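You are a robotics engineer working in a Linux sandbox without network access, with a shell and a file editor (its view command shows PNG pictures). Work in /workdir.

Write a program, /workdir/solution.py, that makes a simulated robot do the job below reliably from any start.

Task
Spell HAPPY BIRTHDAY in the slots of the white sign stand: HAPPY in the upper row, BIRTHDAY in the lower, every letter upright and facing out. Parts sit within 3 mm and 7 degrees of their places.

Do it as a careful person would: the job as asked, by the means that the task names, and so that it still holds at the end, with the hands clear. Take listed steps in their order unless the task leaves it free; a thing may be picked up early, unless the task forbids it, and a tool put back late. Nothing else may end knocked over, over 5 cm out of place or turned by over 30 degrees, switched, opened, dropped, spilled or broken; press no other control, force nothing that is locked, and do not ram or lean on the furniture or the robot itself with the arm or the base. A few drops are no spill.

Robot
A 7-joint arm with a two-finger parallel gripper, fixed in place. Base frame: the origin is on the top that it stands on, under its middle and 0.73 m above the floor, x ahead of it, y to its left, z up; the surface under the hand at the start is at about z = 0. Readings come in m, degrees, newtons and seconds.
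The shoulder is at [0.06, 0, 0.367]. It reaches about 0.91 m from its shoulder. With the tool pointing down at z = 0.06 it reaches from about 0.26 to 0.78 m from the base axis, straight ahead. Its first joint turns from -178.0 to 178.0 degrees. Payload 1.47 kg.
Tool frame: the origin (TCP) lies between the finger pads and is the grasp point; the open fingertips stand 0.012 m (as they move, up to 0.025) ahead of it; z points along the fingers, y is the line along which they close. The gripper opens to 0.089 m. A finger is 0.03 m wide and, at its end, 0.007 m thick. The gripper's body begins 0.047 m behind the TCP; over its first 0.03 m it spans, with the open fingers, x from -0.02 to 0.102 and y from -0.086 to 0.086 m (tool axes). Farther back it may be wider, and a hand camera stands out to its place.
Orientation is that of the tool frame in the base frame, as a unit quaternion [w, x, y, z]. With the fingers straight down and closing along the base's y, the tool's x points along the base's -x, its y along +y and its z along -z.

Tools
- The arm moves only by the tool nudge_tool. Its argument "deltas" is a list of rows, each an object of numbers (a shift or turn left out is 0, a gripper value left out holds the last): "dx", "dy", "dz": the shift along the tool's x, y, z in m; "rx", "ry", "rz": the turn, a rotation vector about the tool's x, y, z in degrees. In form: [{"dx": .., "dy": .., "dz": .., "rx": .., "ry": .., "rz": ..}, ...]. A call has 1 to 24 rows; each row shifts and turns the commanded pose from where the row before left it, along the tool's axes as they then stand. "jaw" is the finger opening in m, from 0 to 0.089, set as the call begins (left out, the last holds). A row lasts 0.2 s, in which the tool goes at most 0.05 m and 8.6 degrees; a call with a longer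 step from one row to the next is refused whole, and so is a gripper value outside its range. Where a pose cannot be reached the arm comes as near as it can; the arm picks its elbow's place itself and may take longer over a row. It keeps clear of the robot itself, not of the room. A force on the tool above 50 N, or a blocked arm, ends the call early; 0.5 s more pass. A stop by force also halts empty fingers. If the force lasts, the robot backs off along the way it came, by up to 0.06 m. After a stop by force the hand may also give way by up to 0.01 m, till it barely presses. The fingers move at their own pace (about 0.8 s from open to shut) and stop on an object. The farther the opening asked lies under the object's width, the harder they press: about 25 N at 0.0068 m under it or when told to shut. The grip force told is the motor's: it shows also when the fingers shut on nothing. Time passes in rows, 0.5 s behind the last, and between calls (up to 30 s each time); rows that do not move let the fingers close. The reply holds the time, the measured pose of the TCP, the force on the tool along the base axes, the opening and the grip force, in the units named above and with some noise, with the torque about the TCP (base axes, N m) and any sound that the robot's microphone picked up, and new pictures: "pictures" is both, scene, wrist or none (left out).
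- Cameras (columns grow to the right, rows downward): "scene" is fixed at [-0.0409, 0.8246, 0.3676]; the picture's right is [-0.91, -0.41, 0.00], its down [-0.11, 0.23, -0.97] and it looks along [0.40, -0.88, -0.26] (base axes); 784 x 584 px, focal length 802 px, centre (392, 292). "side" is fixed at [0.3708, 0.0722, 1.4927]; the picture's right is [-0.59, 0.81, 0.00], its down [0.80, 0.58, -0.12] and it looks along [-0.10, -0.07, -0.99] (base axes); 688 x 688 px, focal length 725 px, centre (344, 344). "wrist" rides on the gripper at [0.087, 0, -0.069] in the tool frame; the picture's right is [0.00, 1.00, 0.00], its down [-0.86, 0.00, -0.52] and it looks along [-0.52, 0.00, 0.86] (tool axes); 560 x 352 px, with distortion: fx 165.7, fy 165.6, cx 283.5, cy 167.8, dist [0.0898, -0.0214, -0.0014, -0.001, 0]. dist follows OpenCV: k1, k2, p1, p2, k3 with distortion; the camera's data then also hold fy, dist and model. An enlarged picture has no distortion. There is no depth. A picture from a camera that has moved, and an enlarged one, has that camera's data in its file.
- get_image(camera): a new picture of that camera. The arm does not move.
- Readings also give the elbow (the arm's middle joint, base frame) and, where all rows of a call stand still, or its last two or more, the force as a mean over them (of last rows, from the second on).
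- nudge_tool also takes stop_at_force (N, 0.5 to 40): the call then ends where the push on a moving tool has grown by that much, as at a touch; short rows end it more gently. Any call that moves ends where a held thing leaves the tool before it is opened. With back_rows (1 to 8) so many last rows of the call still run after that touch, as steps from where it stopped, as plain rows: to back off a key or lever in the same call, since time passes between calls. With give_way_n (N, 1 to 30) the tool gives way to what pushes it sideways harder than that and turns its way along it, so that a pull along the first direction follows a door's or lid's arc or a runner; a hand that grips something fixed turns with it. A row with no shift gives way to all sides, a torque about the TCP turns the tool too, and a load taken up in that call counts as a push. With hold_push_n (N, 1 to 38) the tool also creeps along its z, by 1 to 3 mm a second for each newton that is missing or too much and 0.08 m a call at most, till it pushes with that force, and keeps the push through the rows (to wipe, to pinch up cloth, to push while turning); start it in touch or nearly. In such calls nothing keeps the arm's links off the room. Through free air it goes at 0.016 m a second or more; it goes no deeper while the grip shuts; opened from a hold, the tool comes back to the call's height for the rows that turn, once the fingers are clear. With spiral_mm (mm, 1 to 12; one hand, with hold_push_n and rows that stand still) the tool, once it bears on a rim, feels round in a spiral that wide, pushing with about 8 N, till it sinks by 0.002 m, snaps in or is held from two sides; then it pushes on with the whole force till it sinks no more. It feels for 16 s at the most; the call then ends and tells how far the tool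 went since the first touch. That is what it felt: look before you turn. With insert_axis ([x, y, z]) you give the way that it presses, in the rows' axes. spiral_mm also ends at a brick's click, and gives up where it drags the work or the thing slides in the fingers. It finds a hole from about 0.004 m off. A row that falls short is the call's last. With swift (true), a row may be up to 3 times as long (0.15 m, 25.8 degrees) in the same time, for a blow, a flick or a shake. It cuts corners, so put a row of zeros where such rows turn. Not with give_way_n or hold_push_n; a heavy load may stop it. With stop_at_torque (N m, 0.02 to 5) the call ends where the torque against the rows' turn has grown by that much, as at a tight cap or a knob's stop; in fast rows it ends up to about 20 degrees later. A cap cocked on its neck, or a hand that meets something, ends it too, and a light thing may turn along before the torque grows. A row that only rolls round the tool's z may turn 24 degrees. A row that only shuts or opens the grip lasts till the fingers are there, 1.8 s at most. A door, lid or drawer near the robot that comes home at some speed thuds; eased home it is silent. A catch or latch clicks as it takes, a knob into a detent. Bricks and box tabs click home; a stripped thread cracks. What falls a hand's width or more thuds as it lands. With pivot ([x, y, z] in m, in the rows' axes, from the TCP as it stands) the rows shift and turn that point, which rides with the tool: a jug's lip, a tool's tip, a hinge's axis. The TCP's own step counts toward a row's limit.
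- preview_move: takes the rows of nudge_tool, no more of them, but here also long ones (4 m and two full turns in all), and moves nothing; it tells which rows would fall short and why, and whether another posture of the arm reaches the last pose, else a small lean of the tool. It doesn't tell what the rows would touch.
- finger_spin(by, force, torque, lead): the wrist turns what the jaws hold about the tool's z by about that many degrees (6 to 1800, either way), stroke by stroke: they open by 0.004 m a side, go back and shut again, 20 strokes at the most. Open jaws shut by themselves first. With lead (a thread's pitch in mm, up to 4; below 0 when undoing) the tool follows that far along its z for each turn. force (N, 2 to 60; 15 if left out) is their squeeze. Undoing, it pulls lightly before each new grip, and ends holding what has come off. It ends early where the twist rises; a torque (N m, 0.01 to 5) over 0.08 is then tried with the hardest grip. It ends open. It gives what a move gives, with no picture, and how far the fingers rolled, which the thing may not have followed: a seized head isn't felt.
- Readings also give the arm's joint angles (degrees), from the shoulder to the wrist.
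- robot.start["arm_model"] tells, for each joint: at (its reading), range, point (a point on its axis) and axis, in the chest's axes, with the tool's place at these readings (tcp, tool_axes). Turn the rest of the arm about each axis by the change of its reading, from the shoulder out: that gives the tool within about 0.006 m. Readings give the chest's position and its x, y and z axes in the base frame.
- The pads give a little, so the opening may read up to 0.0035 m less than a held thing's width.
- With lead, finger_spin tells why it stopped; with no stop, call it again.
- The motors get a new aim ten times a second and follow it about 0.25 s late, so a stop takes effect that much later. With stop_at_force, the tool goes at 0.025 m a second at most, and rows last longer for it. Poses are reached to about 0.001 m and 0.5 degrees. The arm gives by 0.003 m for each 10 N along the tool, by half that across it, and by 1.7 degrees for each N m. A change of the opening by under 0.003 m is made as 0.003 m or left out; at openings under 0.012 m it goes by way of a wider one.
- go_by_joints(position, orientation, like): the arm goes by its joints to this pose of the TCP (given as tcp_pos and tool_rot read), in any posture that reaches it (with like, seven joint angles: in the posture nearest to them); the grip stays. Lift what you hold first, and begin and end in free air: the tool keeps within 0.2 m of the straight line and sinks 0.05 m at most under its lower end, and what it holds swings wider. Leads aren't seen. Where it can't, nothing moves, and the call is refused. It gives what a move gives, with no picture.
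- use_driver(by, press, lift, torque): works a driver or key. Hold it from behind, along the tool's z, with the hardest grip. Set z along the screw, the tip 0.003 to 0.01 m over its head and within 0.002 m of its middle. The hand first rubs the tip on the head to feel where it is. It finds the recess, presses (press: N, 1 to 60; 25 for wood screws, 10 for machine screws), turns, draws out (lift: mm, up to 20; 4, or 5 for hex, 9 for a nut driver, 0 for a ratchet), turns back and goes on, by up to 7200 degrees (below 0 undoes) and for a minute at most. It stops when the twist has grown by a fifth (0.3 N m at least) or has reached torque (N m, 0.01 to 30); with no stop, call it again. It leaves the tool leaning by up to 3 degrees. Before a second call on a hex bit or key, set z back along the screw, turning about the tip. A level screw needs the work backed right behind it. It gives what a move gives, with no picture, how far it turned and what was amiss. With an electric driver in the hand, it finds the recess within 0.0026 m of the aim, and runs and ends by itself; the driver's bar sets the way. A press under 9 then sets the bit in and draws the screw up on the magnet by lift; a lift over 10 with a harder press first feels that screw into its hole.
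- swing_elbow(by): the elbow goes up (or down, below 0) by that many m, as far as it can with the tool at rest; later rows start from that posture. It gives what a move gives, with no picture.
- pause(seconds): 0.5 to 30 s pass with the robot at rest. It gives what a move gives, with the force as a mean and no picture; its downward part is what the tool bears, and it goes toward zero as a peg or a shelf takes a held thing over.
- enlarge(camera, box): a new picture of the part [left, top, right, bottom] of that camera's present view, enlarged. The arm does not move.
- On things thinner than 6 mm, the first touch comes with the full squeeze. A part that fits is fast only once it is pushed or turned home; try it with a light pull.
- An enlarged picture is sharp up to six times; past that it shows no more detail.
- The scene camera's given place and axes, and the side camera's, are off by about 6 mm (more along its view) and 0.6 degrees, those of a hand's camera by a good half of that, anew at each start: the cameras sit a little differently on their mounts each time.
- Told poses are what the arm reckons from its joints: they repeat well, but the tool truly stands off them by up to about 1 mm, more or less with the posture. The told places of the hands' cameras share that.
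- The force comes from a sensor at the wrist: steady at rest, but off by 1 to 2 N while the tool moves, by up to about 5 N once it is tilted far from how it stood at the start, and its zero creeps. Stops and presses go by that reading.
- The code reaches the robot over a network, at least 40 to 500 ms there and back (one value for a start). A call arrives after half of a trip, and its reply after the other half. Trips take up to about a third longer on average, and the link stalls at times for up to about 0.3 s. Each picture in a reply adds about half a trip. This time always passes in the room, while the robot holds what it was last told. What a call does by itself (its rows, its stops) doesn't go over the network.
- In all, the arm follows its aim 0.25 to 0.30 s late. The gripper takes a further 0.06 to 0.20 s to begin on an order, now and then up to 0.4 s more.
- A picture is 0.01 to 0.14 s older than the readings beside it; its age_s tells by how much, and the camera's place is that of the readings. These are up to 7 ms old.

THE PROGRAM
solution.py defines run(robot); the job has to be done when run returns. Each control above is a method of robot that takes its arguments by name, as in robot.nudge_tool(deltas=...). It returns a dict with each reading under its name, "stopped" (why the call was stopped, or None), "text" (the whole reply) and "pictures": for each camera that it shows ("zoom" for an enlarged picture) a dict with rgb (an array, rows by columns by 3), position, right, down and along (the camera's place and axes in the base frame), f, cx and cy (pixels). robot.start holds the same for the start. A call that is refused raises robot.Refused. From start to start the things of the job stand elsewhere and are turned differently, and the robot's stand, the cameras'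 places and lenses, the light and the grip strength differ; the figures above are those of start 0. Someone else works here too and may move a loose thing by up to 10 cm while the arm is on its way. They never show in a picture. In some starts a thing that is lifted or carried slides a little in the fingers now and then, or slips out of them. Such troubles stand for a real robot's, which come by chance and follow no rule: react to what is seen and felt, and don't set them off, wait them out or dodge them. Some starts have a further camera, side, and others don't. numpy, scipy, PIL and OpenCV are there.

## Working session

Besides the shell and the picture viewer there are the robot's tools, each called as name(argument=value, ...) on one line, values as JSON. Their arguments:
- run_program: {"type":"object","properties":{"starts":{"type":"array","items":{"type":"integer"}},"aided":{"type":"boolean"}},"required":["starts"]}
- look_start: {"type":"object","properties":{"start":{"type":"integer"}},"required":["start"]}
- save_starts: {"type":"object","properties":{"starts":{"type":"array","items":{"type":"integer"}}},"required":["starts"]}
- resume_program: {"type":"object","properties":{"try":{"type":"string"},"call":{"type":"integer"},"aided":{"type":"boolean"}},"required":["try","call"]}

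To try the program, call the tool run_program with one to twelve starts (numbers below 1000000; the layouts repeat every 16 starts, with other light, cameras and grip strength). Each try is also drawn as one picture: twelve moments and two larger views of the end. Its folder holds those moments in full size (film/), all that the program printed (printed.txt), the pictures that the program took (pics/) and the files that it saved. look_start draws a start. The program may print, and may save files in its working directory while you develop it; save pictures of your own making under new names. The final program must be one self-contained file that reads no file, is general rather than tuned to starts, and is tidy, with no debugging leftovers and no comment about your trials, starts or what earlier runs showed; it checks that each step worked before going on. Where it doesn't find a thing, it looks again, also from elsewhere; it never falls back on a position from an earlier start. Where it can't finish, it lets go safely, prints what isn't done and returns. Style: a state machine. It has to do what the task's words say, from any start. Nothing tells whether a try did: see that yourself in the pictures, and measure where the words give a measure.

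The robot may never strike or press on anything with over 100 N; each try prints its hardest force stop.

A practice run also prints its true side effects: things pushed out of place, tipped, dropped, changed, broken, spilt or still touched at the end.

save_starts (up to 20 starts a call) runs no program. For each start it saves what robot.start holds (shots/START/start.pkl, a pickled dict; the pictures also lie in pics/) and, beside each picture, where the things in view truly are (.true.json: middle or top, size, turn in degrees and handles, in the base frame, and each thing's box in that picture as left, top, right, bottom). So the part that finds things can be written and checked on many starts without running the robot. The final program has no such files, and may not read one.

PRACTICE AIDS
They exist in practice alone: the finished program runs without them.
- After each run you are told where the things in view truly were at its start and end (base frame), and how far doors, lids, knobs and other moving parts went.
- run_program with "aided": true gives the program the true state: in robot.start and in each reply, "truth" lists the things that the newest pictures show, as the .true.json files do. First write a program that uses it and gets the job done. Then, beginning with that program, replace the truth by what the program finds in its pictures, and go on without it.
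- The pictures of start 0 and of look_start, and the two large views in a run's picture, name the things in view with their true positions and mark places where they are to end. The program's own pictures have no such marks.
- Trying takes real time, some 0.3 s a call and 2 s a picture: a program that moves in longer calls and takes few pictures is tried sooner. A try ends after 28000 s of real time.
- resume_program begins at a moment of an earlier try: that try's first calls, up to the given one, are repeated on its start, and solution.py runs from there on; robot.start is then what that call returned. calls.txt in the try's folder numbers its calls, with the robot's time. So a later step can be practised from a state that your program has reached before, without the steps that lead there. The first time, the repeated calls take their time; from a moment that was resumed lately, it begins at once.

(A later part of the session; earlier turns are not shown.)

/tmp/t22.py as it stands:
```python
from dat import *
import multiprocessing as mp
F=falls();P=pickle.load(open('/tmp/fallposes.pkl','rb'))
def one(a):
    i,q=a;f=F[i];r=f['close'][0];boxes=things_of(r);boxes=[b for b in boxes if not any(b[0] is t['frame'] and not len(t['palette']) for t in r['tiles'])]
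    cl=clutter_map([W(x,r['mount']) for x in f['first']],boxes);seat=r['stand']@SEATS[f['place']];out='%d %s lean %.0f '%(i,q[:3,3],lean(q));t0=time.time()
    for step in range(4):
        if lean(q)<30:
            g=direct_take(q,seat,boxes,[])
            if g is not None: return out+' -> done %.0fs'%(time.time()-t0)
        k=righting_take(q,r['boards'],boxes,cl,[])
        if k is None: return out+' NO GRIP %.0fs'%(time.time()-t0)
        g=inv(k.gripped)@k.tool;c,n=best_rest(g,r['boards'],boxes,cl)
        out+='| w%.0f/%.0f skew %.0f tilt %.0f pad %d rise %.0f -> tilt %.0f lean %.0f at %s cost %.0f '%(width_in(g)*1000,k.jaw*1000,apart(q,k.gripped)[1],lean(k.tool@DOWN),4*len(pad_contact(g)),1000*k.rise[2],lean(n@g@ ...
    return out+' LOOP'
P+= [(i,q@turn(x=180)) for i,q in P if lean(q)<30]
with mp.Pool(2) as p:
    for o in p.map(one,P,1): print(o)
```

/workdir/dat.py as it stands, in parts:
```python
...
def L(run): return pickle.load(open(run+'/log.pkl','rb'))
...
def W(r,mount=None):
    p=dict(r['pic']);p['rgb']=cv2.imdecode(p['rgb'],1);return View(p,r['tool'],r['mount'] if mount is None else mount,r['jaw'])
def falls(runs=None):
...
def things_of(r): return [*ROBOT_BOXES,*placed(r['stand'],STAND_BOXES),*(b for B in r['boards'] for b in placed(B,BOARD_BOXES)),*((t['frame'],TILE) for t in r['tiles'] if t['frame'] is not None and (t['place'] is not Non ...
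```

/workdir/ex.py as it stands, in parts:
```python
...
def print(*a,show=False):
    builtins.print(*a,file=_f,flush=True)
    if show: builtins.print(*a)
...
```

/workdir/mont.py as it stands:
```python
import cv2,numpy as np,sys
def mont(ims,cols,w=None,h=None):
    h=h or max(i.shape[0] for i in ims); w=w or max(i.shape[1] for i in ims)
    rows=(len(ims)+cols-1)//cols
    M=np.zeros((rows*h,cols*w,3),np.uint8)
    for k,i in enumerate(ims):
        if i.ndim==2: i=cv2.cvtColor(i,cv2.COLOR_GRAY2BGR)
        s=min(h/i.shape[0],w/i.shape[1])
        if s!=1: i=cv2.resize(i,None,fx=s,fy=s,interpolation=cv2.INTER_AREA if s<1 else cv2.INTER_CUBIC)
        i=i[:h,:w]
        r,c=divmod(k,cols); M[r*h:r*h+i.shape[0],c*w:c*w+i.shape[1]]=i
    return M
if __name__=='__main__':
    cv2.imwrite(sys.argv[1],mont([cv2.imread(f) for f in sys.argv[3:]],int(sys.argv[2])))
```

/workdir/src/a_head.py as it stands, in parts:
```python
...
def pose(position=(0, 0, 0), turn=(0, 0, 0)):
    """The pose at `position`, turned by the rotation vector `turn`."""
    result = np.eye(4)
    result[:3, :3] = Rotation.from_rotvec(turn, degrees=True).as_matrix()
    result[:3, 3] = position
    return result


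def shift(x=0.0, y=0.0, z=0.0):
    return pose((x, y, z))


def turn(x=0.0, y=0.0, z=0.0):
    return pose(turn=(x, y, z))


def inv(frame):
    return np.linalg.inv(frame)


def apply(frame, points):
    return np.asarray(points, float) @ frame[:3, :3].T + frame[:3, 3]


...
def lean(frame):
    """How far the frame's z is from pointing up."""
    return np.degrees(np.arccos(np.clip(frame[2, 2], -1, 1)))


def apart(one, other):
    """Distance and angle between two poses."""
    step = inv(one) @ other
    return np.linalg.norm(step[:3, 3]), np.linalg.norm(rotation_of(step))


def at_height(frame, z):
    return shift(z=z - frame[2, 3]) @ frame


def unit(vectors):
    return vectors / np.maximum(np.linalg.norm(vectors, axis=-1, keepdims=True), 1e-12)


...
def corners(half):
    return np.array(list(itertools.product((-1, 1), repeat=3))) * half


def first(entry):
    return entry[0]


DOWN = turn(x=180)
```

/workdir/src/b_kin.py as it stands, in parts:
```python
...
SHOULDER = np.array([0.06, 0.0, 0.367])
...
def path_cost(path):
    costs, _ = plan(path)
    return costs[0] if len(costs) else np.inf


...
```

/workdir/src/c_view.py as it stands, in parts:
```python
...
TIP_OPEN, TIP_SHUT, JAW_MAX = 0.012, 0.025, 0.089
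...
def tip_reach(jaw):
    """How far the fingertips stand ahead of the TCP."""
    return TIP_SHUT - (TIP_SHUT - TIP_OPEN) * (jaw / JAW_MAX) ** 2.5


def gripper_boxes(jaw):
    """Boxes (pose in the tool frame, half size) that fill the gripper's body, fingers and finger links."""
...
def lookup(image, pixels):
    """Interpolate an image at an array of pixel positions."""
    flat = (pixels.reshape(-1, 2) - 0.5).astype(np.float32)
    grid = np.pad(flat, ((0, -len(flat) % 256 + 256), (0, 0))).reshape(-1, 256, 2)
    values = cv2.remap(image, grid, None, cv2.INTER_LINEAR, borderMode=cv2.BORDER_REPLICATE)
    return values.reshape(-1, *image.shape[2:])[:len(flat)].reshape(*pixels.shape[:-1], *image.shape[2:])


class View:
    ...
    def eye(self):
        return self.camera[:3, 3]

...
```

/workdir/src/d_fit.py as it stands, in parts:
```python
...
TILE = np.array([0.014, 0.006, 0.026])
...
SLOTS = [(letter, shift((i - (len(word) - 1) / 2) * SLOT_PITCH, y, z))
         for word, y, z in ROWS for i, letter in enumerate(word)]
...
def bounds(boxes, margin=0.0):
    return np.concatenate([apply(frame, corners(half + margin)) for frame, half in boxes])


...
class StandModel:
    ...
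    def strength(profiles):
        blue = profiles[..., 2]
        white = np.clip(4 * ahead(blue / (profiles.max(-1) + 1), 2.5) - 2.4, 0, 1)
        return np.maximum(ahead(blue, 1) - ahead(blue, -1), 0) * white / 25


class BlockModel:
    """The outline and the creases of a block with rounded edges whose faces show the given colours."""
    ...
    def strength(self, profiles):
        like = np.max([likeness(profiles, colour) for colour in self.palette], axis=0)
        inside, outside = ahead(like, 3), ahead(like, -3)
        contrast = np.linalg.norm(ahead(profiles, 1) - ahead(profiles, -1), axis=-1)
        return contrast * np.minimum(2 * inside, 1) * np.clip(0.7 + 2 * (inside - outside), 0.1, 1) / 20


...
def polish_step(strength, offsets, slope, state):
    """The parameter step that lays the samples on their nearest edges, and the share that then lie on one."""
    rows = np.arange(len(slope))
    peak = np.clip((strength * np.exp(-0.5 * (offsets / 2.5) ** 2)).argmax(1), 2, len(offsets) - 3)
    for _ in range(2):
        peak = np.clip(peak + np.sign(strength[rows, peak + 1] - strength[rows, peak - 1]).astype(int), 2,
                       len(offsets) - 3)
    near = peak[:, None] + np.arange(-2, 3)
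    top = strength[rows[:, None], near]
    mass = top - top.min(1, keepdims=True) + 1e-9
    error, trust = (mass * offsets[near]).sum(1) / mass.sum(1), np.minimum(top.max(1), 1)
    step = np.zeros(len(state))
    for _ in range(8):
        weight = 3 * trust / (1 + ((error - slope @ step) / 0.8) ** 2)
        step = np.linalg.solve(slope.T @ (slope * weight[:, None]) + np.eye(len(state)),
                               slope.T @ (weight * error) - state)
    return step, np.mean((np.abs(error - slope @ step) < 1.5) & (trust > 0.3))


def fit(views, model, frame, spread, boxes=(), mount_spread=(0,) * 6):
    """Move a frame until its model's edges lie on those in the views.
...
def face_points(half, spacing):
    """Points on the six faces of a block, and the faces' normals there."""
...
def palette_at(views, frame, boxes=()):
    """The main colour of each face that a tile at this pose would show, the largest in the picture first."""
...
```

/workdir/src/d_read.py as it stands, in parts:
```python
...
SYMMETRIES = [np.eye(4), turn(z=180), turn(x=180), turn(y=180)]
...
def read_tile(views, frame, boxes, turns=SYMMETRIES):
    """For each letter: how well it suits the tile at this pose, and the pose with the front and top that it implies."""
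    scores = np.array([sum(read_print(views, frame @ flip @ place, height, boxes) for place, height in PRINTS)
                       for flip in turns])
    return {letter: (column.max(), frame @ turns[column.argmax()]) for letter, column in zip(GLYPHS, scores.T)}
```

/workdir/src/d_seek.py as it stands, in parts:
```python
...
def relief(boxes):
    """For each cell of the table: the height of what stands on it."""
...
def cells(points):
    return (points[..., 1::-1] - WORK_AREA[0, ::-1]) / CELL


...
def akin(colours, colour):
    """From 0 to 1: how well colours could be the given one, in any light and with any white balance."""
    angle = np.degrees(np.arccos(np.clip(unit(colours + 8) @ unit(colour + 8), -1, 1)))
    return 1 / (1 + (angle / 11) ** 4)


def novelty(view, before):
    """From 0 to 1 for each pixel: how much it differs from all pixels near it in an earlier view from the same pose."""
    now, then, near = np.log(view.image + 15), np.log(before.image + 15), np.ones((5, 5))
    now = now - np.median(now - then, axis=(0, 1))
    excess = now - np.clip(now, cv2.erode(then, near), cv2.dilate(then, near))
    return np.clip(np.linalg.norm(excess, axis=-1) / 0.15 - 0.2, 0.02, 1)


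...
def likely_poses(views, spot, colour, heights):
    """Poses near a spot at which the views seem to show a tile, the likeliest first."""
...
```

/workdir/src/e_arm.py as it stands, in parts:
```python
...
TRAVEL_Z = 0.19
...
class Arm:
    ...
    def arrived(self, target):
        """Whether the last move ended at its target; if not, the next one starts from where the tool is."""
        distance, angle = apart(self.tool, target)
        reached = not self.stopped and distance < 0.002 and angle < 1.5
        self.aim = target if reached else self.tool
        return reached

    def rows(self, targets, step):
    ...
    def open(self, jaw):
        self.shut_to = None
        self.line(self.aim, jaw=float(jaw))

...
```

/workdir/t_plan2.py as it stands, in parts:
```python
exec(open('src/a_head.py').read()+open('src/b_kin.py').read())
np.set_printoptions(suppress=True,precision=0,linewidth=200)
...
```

```bash
cd /workdir && cat > src/f_plan.py <<'E'


# ---------------------------------------------------------------- where to put the hand

# The camera, its strut, the box on the back of the gripper and the flange.
HAND_BOXES = [(shift(0.085, 0, -0.07), np.array([0.02, 0.018, 0.023])),
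              (shift(0.055, 0, -0.11), np.array([0.02, 0.01, 0.025])),
              (shift(-0.045, 0, -0.11), np.array([0.01, 0.02, 0.02])),
              (shift(z=-0.21), np.array([0.04, 0.04, 0.056]))]
PICK_JAW, JAW_PLAY = 0.034, 0.01
PICK_RISE, PLACE_RISE = 0.051, 0.072
CLUTTER_TOP = 0.125
MAX_TILT = 62
# Places on a board's mat, and the ways in which a tile may stand or lie there.
SPOTS = [shift(x, y, 0.009) for y in (-0.122, 0) for x in (0, -0.07, 0.07)]
STANDING = [turn(z=yaw) @ shift(z=TILE[2]) for yaw in range(0, 360, 30)]
LYING = [turn(z=yaw) @ shift(z=half) @ turn(x=90) @ turn(z=roll + flip)
         for yaw in (90, 270) for roll, half in ((0, TILE[1]), (90, TILE[0])) for flip in (0, 180)]
LYING_DRAWBACK = 400
# Ways in which the closing fingers may turn a tile that they cannot take squarely, the mildest first.
SKEWS = [[np.eye(4)], [turn(z=20), turn(z=-20)],
         [turn(z=40), turn(z=-40), turn(x=20), turn(x=-20), turn(y=20), turn(y=-20)]]
# How to take a tile: the tool's pose, the tile's pose once it is gripped, the opening, and the step up to the hover.
Take = collections.namedtuple("Take", "tool gripped jaw rise")


@functools.cache
def hand_points(jaw):
    """Points all over the hand, in the tool frame."""
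    return np.concatenate([apply(frame, np.r_[face_points(half, max(0.007, half.min() / 3))[0], corners(half)])
                           for frame, half in [*gripper_boxes(jaw), *HAND_BOXES]])


def clearance(points, boxes):
    """How far the points keep from the table and the boxes, up to 0.02; below 0 where one lies inside."""
    low, high = points.min(0) - 0.02, points.max(0) + 0.02
    least = min(points[:, 2].min(), 0.02)
    for frame, half in boxes:
        reach = np.abs(frame[:3, :3]) @ half
        if (frame[:3, 3] + reach > low).all() and (frame[:3, 3] - reach < high).all():
            least = min(least, (np.abs((points - frame[:3, 3]) @ frame[:3, :3]) - half).max(1).min())
    return least


def tightness(gap):
    """The drawback of passing things at this distance."""
    return np.inf if gap < 0.002 else 15000 * max(0.0055 - gap, 0)


def vantages(target, azimuth, distance, height, tilts=(0,), swings=(0, 25, -25)):
    """Paths of one pose each, from which the camera looks at a place from the given side."""
    camera = target @ turn(z=azimuth) @ shift(distance)
    return [[camera @ turn(z=swing) @ shift(-0.087, 0, height) @ DOWN @ turn(y=-tilt)]
            for tilt in tilts for swing in swings]


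def approaches(tool, rise):
    """Paths (entry, hover, tool) from the travelling height to a pose. `rise` leads from that pose to the hover."""
    hover = shift(*rise) @ tool
    outward = unit(hover[:2, 3] - SHOULDER[:2])
    return [[shift(*outward * offset) @ at_height(hover, max(TRAVEL_Z, hover[2, 3])), hover, tool]
            for offset in (0, -0.04, 0.06, -0.08, -0.14)]


def least_cost(paths):
    best = np.inf
    for path in paths:
        best = min(best, path_cost(path))
        if best < 40:
            break
    return best


def top_grips(tilt, side):
    """Tool poses in a tile's frame that take it by its faces from above, each with its drawback."""
    return [(3 * abs(tilt) + 5000 * abs(aside) + 6000 * higher,
             shift(aside, 0, 0.014 + higher) @ turn(z=side) @ DOWN @ turn(y=tilt) @ shift(z=-0.01))
            for aside in (0, 0.004, -0.004) for higher in (0, 0.007, 0.013)]


def width_in(grip):
    """How wide a tile is between the fingers."""
    return 2 * TILE[np.argmax(np.abs(grip[:3, 1]))]


def pad_contact(grip):
    """The points of a finger's pad, 4 square millimetres each, that touch the tile."""
    pad = np.mgrid[-14:15:2, :1, -29:0:2].reshape(3, -1).T / 1000 + [0, 0, tip_reach(width_in(grip))]
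    points = apply(grip, pad)
    return points[(np.abs(points) < TILE).all(1)]


def opening_for(tool, frame):
    """The opening with which the fingers at a pose pass a tile."""
    points = apply(inv(tool) @ frame, face_points(TILE, 0.004)[0])
    between = points[(np.abs(points[:, 0]) < 0.019) & (points[:, 2] < TIP_SHUT + 0.003), 1]
    return min(round(2 * np.abs(between).max(initial=0) + JAW_PLAY, 3), JAW_MAX)


class Planner:
    """Finds grips and resting places among the boxes and the clutter, shunning tool poses that have failed."""

    def __init__(self, boxes, clutter, boards, failed):
        self.boxes, self.clutter, self.boards, self.failed = boxes, clutter, boards, failed
        self.sequels = {}

    def gap(self, tool, jaw):
        return clearance(apply(tool, hand_points(jaw)), self.boxes)

    def risk(self, tool):
        """The drawback of having the hand where unknown things may stand, or where it has failed before."""
        points = apply(tool, hand_points(PICK_JAW))
        crowding = lookup(self.clutter, cells(points[points[:, 2] < CLUTTER_TOP]) + 0.5).sum()
        return 0.5 * crowding + 150 * sum(near(tool, other, 0.01, 5) for other in self.failed)

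    def direct_take(self, start, end):
        """The best way to take an upright tile so that it can go straight to its end pose, or None."""
        best, lowest = None, 900
        for tilt, side in itertools.product((0, 8, -8, 16, -16, 24, -24, 32, -32), (0, 180)):
            if 3 * abs(tilt) + 30 > lowest:
                break
            cost, grip = min(((drawback + tightness(min(self.gap(start @ grip, PICK_JAW),
                                                        self.gap(end @ grip, 2 * TILE[1]))), grip)
                              for drawback, grip in top_grips(tilt, side)), key=first)
            for frame, rise in ((start, PICK_RISE), (end, PLACE_RISE)):
                if cost < lowest:
                    cost += min(self.risk(frame @ grip), 300) + least_cost(approaches(frame @ grip, frame[:3, 2] * rise))
            if cost < lowest:
                best, lowest = Take(start @ grip, start, PICK_JAW, start[:3, 2] * PICK_RISE), cost
        return best

    def way_up(self, tool, jaw, gripped):
        """A step by which the hand and the tile can leave a pose: straight up, else back along the fingers."""
        points = np.r_[apply(tool, hand_points(jaw)), bounds([(gripped, TILE)], -0.004)]
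        for rise in (np.array([0, 0, PICK_RISE]), -tool[:3, 2] * PLACE_RISE):
            if all(clearance(points + rise * share, self.boxes) > 0.001 for share in (0.3, 0.6, 1)):
                return rise
        return None

    def free_takes(self, frame, skew, to_stand):
        """The firm grips for which a tile in this pose leaves room: (drawback, Take)."""
        gripped = shift(*frame[:3, 3]) @ skew @ shift(*-frame[:3, 3]) @ frame
        for across, side, tilt, aside in itertools.product((np.eye(4), turn(z=90), turn(x=90)), (0, 180),
                                                           range(0, 360, 15), (0, 0.008, -0.008, 0.016, -0.016)):
            aim = across @ turn(z=side) @ DOWN @ turn(y=tilt) @ shift(aside)
            if lean(gripped @ aim @ DOWN) > MAX_TILT or to_stand and lean(aim @ DOWN) > MAX_TILT:
                continue
            for depth in np.arange(0.008, -0.025, -0.0015):
                grip = aim @ shift(z=depth - tip_reach(width_in(aim)))
                tool, contact = gripped @ grip, pad_contact(grip)
                if len(contact) < 14:
                    break
                jaw = opening_for(tool, frame)
                if self.gap(tool, width_in(aim)) > 0.0015 and self.gap(tool, jaw) > 0.0015:
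                    rise = self.way_up(tool, jaw, gripped)
                    if rise is not None:
                        drawback = 2500 / len(contact) + 4000 * np.linalg.norm(contact.mean(0))
                        yield drawback + self.risk(tool), Take(tool, gripped, jaw, rise)
                        break

    def best_rest(self, grip, limit=1500, to_stand=False):
        """Where best to put down a tile that is held by this grip: (cost, the tile's pose or None)."""
        options, hand = [], hand_points(width_in(grip) + JAW_PLAY)
        for board, spot, rest in itertools.product(self.boards, SPOTS, STANDING if to_stand else STANDING + LYING):
            frame = board @ spot @ rest
            tool = frame @ grip
            if lean(tool @ DOWN) < MAX_TILT:
                gap = clearance(np.r_[apply(tool, hand), bounds([(frame, TILE)], 0.002)] + [0, 0, 0.008], self.boxes)
                stretch = 300 * abs(np.linalg.norm(frame[:2, 3] - SHOULDER[:2]) - 0.45)
                options.append((stretch + self.risk(tool) + tightness(gap - 0.002), frame))
        best = None
        for cost, frame in sorted(options, key=lambda option: option[0] + LYING_DRAWBACK * (lean(option[1]) > 45))[:40]:
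            lies = lean(frame) > 45
            if cost + LYING_DRAWBACK * lies + 40 < limit:
                cost += least_cost(approaches(frame @ grip, [0, 0, PICK_RISE])[:1])
                if lies and cost + LYING_DRAWBACK < limit:
                    cost += self.sequel(frame)
                elif lies:
                    continue
                if cost < limit:
                    limit, best = cost, frame
        return limit, best

    def sequel(self, frame):
        """The cost of standing up a tile that has been laid down in this pose."""
        if frame.tobytes() not in self.sequels:
            cost, take = self.righting_take(frame, to_stand=True)
            self.sequels[frame.tobytes()] = np.inf if take is None else max(cost + 100, LYING_DRAWBACK)
        return self.sequels[frame.tobytes()]

    def righting_take(self, frame, to_stand=False):
        """The best way to take a tile so as to stand it up in the open, now or with the next grip: (cost, Take)."""
        best, lowest = None, 700 if to_stand else 1800
        for skews in SKEWS[:1] if to_stand else SKEWS:
            options, tried = [], set()
            for cost, take in (option for skew in skews for option in self.free_takes(frame, skew, to_stand)):
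                grip = inv(take.gripped) @ take.tool
                options.append((cost + LYING_DRAWBACK * (lean(grip @ DOWN) > MAX_TILT), cost, take, grip))
            for hope, cost, take, grip in sorted(options, key=first):
                kind = tuple(take.tool[:3, :3].round(2).flat)
                if hope + 100 < lowest and kind not in tried:
                    tried.add(kind)
                    cost += least_cost(approaches(take.tool, take.rise))
                    rest_cost, rest = self.best_rest(grip, lowest - cost, to_stand)
                    if rest is not None:
                        best, lowest = take, cost + rest_cost
            if best is not None:
                break
        return lowest, best
E
python3 - <<'E'
s=open('src/a_head.py').read()
s=s.replace('''def at_height(''','''def near(one, other, distance, angle):
    return all(np.less(apart(one, other), (distance, angle)))


def at_height(''');open('src/a_head.py','w').write(s)
s=open('src/d_fit.py').read()
s=s.replace('''    near = peak[:, None] + np.arange(-2, 3)
    top = strength[rows[:, None], near]''','''    around = peak[:, None] + np.arange(-2, 3)
    top = strength[rows[:, None], around]''').replace("offsets[near]","offsets[around]");open('src/d_fit.py','w').write(s)
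s=open('src/d_seek.py').read()
s=s.replace('''    now, then, near = np.log(view.image + 15), np.log(before.image + 15), np.ones((5, 5))''','''    now, then, window = np.log(view.image + 15), np.log(before.image + 15), np.ones((5, 5))''').replace("cv2.erode(then, near), cv2.dilate(then, near)","cv2.erode(then, window), cv2.dilate(then, window)");open('src/d_seek.py','w').write(s)
s=open('src/e_arm.py').read()
s=s.replace('''        distance, angle = apart(self.tool, target)
        reached = not self.stopped and distance < 0.002 and angle < 1.5
''','''        reached = not self.stopped and near(self.tool, target, 0.002, 1.5)
''');open('src/e_arm.py','w').write(s)
s=open('/tmp/t22.py').read()
s=s.replace("for step in range(4):","for step in range(4):\n        pl=Planner(boxes,cl,r['boards'],[])").replace("direct_take(q,seat,boxes,[])","pl.direct_take(q,seat)").replace("righting_take(q,r['boards'],boxes,cl,[])","pl.righting_take(q)[1]").replace("best_rest(g,r['boards'],boxes,cl)","pl.best_rest(g)")
open('/tmp/t22.py','w').write(s)
E
OMP_NUM_THREADS=1 OPENBLAS_NUM_THREADS=1 python3 - < /tmp/t22.py | sed 's/skew 0 //g; s/rise 51 //g'
```

```text
0 [ 0.27 -0.31  0.07] lean 90 | w28/38 tilt 30 pad 256 -> tilt 60 lean 0 at [0.42 0.16] cost 58  -> done 4s
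1 [ 0.14 -0.08  0.01] lean 92 | w28/38 tilt 47 pad 112 rise 49 -> tilt 45 lean 0 at [0.42 0.16] cost 56  -> done 3s
2 [ 0.3  -0.04  0.02] lean 90 | w28/38 tilt 0 pad 240 -> tilt 0 lean 90 at [0.42 0.16] cost 446 | w28/38 tilt 60 pad 100 -> tilt 30 lean 0 at [0.42 0.16] cost 75  -> done 6s
3 [ 0.16 -0.1   0.01] lean 91 | w28/38 tilt 29 pad 96 -> tilt 0 lean 90 at [0.42 0.16] cost 450 | w28/38 tilt 60 pad 100 -> tilt 30 lean 0 at [0.42 0.16] cost 75  -> done 5s
4 [ 0.24 -0.4   0.02] lean 73 | w28/38 tilt 22 pad 80 -> tilt 60 lean 0 at [0.42 0.16] cost 68  -> done 2s
5 [ 0.28 -0.52  0.02] lean 90 | w52/62 tilt 1 pad 280 -> tilt 0 lean 90 at [0.42 0.16] cost 447 | w28/38 tilt 60 pad 100 -> tilt 30 lean 0 at [0.42 0.16] cost 75  -> done 5s
6 [ 0.23 -0.45  0.05] lean 0  -> done 0s
7 [ 0.25 -0.12  0.03] lean 90 | w52/62 tilt 0 pad 280 -> tilt 0 lean 90 at [0.42 0.16] cost 447 | w28/38 tilt 60 pad 100 -> tilt 30 lean 0 at [0.42 0.16] cost 75  -> done 5s
8 [ 0.27 -0.11  0.04] lean 90 | w52/62 tilt 0 pad 264 -> tilt 0 lean 90 at [0.42 0.16] cost 445 | w12/22 tilt 30 pad 588 -> tilt 60 lean 0 at [0.42 0.16] cost 59  -> done 5s
9 [ 0.34 -0.21  0.01] lean 90 | w52/62 tilt 0 pad 200 -> tilt 0 lean 90 at [0.42 0.16] cost 446 | w28/38 tilt 60 pad 100 -> tilt 30 lean 0 at [0.42 0.16] cost 75  -> done 4s
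10 [ 0.46 -0.11  0.01] lean 90 | w28/38 tilt 30 pad 112 -> tilt 60 lean 0 at [0.42 0.16] cost 71  -> done 1s
11 [ 0.24 -0.05  0.02] lean 99 | w52/62 tilt 45 pad 144 -> tilt 15 lean 90 at [0.42 0.16] cost 468 | w12/22 tilt 30 pad 588 -> tilt 60 lean 0 at [0.42 0.16] cost 71  -> done 5s
13 [ 0.18 -0.31  0.04] lean 90 | w12/22 tilt 45 pad 588 -> tilt 45 lean 0 at [0.45 0.15] cost 46  -> done 2s
14 [ 0.28 -0.2   0.09] lean 1  -> done 0s
16 [ 0.15 -0.39  0.01] lean 90 | w28/38 tilt 30 pad 112 -> tilt 60 lean 0 at [0.45 0.15] cost 48  -> done 3s
17 [ 0.38 -0.49  0.01] lean 89 | w52/62 tilt 1 pad 160 -> tilt 0 lean 90 at [0.45 0.15] cost 436 | w28/38 tilt 60 pad 100 -> tilt 30 lean 0 at [0.45 0.15] cost 59  -> done 4s
18 [ 0.14 -0.13  0.01] lean 90 | w52/65 skew 40 tilt 60 pad 104 rise 36 -> tilt 30 lean 90 at [0.45 0.15] cost 485 | w12/22 tilt 45 pad 588 -> tilt 45 lean 0 at [0.45 0.15] cost 46  -> done 17s
19 [ 0.41 -0.01  0.03] lean 111 | w12/22 tilt 7 pad 676 -> tilt 15 lean 90 at [0.45 0.15] cost 446 | w12/22 tilt 30 pad 588 -> tilt 60 lean 0 at [0.45 0.15] cost 59  -> done 4s
20 [0.34 0.07 0.01] lean 90 | w28/38 tilt 30 pad 60 -> tilt 60 lean 0 at [0.45 0.15] cost 61  -> done 2s
21 [ 0.32 -0.54  0.02] lean 91 | w12/22 tilt 31 pad 272 -> tilt 60 lean 0 at [0.49 0.21] cost 46  -> done 3s
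22 [ 0.28 -0.07  0.01] lean 90 | w28/38 tilt 45 pad 84 -> tilt 45 lean 0 at [0.49 0.21] cost 65  -> done 2s
23 [ 0.3  -0.07  0.02] lean 105 | w52/62 tilt 15 pad 300 -> tilt 15 lean 90 at [0.49 0.21] cost 449 | w28/38 tilt 60 pad 100 -> tilt 30 lean 0 at [0.48 0.14] cost 65  -> done 5s
24 [0.34 0.   0.01] lean 104 | w28/38 tilt 59 pad 216 -> tilt 45 lean 0 at [0.49 0.21] cost 45  -> done 2s
25 [0.49 0.04 0.01] lean 90 | w28/38 tilt 30 pad 88 -> tilt 60 lean 0 at [0.49 0.21] cost 47  -> done 3s
26 [ 0.36 -0.5   0.04] lean 0  -> done 0s
27 [ 0.26 -0.02  0.01] lean 90 | w28/38 tilt 0 pad 300 -> tilt 0 lean 90 at [0.49 0.21] cost 438 | w28/38 tilt 60 pad 100 -> tilt 30 lean 0 at [0.48 0.14] cost 65  -> done 5s
28 [ 0.54 -0.36  0.01] lean 90 | w12/22 tilt 45 pad 588 -> tilt 45 lean 0 at [0.49 0.21] cost 40  -> done 1s
29 [ 0.27 -0.53  0.03] lean 90 | w28/38 tilt 30 pad 112 -> tilt 60 lean 0 at [0.49 0.21] cost 47  -> done 4s
30 [ 0.33 -0.25  0.09] lean 1  -> done 0s
31 [0.42 0.05 0.02] lean 90 | w28/38 tilt 30 pad 108 -> tilt 60 lean 0 at [0.48 0.14] cost 64  -> done 3s
32 [ 0.39 -0.33  0.02] lean 112 | w28/38 tilt 22 pad 360 -> tilt 0 lean 90 at [0.49 0.21] cost 437 | w28/38 tilt 30 pad 112 -> tilt 60 lean 0 at [0.48 0.14] cost 48  -> done 5s
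33 [ 0.37 -0.28  0.05] lean 4  -> done 0s
6 [ 0.23 -0.45  0.05] lean 180 | w12/22 tilt 30 pad 780 -> tilt 60 lean 90 at [0.42 0.16] cost 481 | w12/22 tilt 30 pad 588 -> tilt 60 lean 0 at [0.42 0.16] cost 59  -> done 5s
14 [ 0.28 -0.2   0.09] lean 179 | w12/22 tilt 60 pad 720 -> tilt 30 lean 90 at [0.45 0.15] cost 471 | w12/22 tilt 30 pad 588 -> tilt 60 lean 0 at [0.45 0.15] cost 46  -> done 4s
26 [ 0.36 -0.5   0.04] lean 180 | w12/22 tilt 45 pad 752 -> tilt 45 lean 90 at [0.49 0.21] cost 471 | w12/22 tilt 30 pad 588 -> tilt 60 lean 0 at [0.37 0.22] cost 71  -> done 5s
30 [ 0.33 -0.25  0.09] lean 179 | w12/22 tilt 60 pad 720 -> tilt 30 lean 90 at [0.37 0.22] cost 477 | w12/22 tilt 30 pad 316 -> tilt 60 lean 0 at [0.49 0.21] cost 46  -> done 3s
33 [ 0.37 -0.28  0.05] lean 176 | w12/22 tilt 48 pad 752 -> tilt 45 lean 90 at [0.49 0.21] cost 444 | w12/22 tilt 30 pad 588 -> tilt 60 lean 0 at [0.48 0.14] cost 45  -> done 4s
```

```bash
cd /workdir; for r in 019_start15 019_start10 019_start4; do awk '/CHECK/{f=1} f&&/fit.*letter/{print; f=0}' runs/$r/log.txt | cut -c18-110; done | awk 'NR%2==0'; python3 - <<'E'
from dat import *
A=[];R=[]
for run in sorted(glob.glob('runs/019_*')+glob.glob('runs/020_*')):
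    log=L(run)
    for r in log:
        if r['tag']!='pick': continue
        t=[x for x in r['tiles'] if x['place']==r['place']][0]
        if t['frame'] is None: continue
        boxes=[b for b in things_of(r) if b[0] is not t['frame']];v=W(r);pal=palette_at([v],t['frame'],boxes)[:3]
        if not pal: continue
        q,sup,_=fit([v],BlockModel(pal),t['frame'],[.003,.003,.0005,.7,.7,2],boxes);pal=palette_at([v],q,boxes)[:3]
        col=max(t['palette'],key=lambda c:akin(np.array(t['palette']),c).sum());rd=read_tile([v],q,boxes,SYMMETRIES[:1]);l=SLOTS[r['place']][0]
        A.append((max(akin(p,col) for p in pal),l,sup));R.append((rd[l][0]-max(s for s,_ in rd.values()),rd[l][0],l))
print(np.round(sorted(a[0] for a in A)[:12],2),[a[1] for a in sorted(A)[:12]],len(A));print(np.round(sorted(a[2] for a in A)[:12],2));print([(round(a,2),round(b,2),l) for a,b,l in sorted(R)[:12]]);print(np.round(sorted(x[1] for x in R)[:10],2))
F=falls();out=[]
for i,f in enumerate(F[::2]):
    t=f['truth'];r=f['close'][0];views=[W(x) for x in f['close']];boxes=things_of(r);H=relief(boxes[3:])
    for j in (5,i%13):
        if SLOTS[j][0]==SLOTS[f['place']][0]: continue
        colour=np.median([x for x in r['tiles'] if x['place']==j][0]['palette'],axis=0)
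        s,p=likely_poses(views,shift(*t['centre'])@shift(.04),colour,H)[0];pal=palette_at(views,p,boxes)[:3]
        q,sup,_=fit(views,BlockModel(pal),p,[.002,.002,.002,4,4,4],boxes) if pal else (p,0,0)
        out.append('%s/%s %.2f %.2f a%.2f d%.0f'%(SLOTS[j][0],SLOTS[f['place']][0],s,sup,akin(pal[0],colour) if pal else 0,1000*min(np.linalg.norm(q[:3,3]-x['centre']) for x in r['truth'] if 'letter' in x['name'] and 'board' not in x['name'])))
print(' | '.join(out))
E
```

```text
 1 sup 0.96 moved [-0.4 -0.1  0.8  0.1  1.5  0.3] vs truth [-0.   0.6  0.8  0.1  1.5  0.1] 0
 1 sup 0.96 moved [-0.1  0.2  0.8 -0.2  1.   0.5] vs truth [ 0.5 -0.1  0.8 -0.2  1.   0.3] 0
 1 sup 1.00 moved [0.6 0.2 0.8 0.  1.6 0.1] vs truth [ 0.3  0.1  0.8  0.   1.6 -0.1] 0
 1 sup 0.96 moved [ 0.4  0.  -0.2  0.  -0.8  0.4] vs truth [ 0.8 -0.2 -0.2 -0.  -0.8  0.2] 0
 1 sup 0.98 moved [-0.4 -0.2  0.9  0.1  1.4 -0. ] vs truth [ 0.2  0.5  0.9  0.1  1.4 -0.1] 0
 1 sup 1.00 moved [-0.4  0.2  0.1 -0.1  1.5  0.2] vs truth [-0.  -0.   0.1 -0.1  1.5  0.1] 0
 1 sup 0.96 moved [ 1.2  0.5  1.2 -0.1  0.8  0.1] vs truth [ 1.3  0.3  1.2 -0.1  0.8  0.7] 0
 1 sup 1.00 moved [ 0.5  0.1  1.2 -0.1  0.4  0.3] vs truth [ 0.4  0.7  1.2 -0.1  0.4 -0.1] 0
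 1 sup 1.00 moved [ 0.5 -0.   1.4 -0.1  1.5  0.2] vs truth [ 0.5 -0.1  1.4 -0.1  1.5 -0.3] 0
 1 sup 0.87 moved [ 0.3 -0.1  1.3 -0.2  0.7  0.3] vs truth [ 0.3  0.4  1.3 -0.2  0.7  0.7] 0
 1 sup 1.00 moved [ 0.1  0.5  0.4 -0.2  1.3  0.1] vs truth [-0.4  0.7  0.4 -0.2  1.3 -0.2] 0
r 1 sup 1.00 moved [ 1.7  0.5 -0.3 -0.2 -3.2  0.4] vs truth [ 0.9  0.5 -0.3 -0.2 -3.2  0.1] 0
 1 sup 0.91 moved [ 0.3 -0.4 -0.6  0.1  0.8 -0.1] vs truth [-0.   0.2 -0.6  0.1  0.8 -0. ] 0
 1 sup 1.00 moved [ 0.9 -1.  -0.6 -2.2 -1.9 -0.4] vs truth [ 1.9 -0.5 -0.6 -2.2 -1.9 -0.4] 0
[0.14 0.2  0.87 0.96 0.96 0.98 0.98 0.98 0.99 0.99 0.99 0.99] ['Y', 'A', 'A', 'H', 'B', 'B', 'Y', 'B', 'B', 'Y', 'H', 'Y'] 73
[0.53 0.64 0.79 0.83 0.85 0.85 0.87 0.87 0.87 0.87 0.89 0.89]
[(np.float64(-0.09), np.float64(-0.29), 'Y'), (np.float64(-0.06), np.float64(-0.05), 'Y'), (np.float64(-0.02), np.float64(0.11), 'D'), (np.float64(-0.02), np.float64(0.11), 'D'), (np.float64(-0.02), np.float64(0.12), 'D'), (np.float64(-0.02), np.float64(0.15), 'D'), (np.float64(-0.01), np.float64(0.14), 'D'), (np.float64(-0.01), np.float64(0.15), 'D'), (np.float64(-0.0), np.float64(-0.29), 'A'), (np.float64(0.0), np.float64(0.13), 'P'), (np.float64(0.0), np.float64(0.13), 'P'), (np.float64(0.0), np.float64(0.13), 'R')]
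[-0.29 -0.29 -0.05  0.11  0.11  0.12  0.13  0.13  0.13  0.13]
D/B 0.31 0.25 a0.76 d50 | D/R 0.37 0.25 a1.00 d38 | I/R 0.28 0.83 a0.39 d1 | D/H 0.32 0.31 a1.00 d48 | R/H 0.41 0.90 a0.73 d0 | D/Y 0.38 0.20 a0.99 d30 | T/Y 0.12 0.89 a0.12 d1 | D/A 0.30 0.22 a0.82 d62 | H/A 0.26 0.38 a0.88 d12 | D/P 0.30 0.23 a0.04 d46 | D/P 0.30 0.23 a0.04 d46 | D/I 0.32 0.38 a0.98 d20 | A/I 0.51 0.66 a0.93 d2 | D/T 0.34 0.22 a0.91 d41 | Y/T 0.13 0.38 a0.09 d2 | H/D 0.02 0.81 a0.02 d2 | D/H 0.33 0.19 a0.99 d26 | A/H 0.49 0.68 a0.70 d1 | D/Y 0.38 0.36 a0.99 d45 | P/Y 0.21 0.59 a0.43 d55 | D/I 0.25 0.15 a1.00 d38 | P/I 0.06 0.08 a0.24 d66 | D/T 0.33 0.27 a0.99 d40 | Y/T 0.26 0.83 a0.17 d1 | B/D 0.13 0.16 a0.09 d20 | D/Y 0.26 0.79 a0.14 d1 | I/Y 0.03 0.00 a0.09 d68 | D/A 0.36 0.25 a0.84 d47 | R/A 0.26 0.43 a0.29 d3 | D/P 0.34 0.22 a1.00 d43 | T/P 0.12 0.25 a0.17 d69
```

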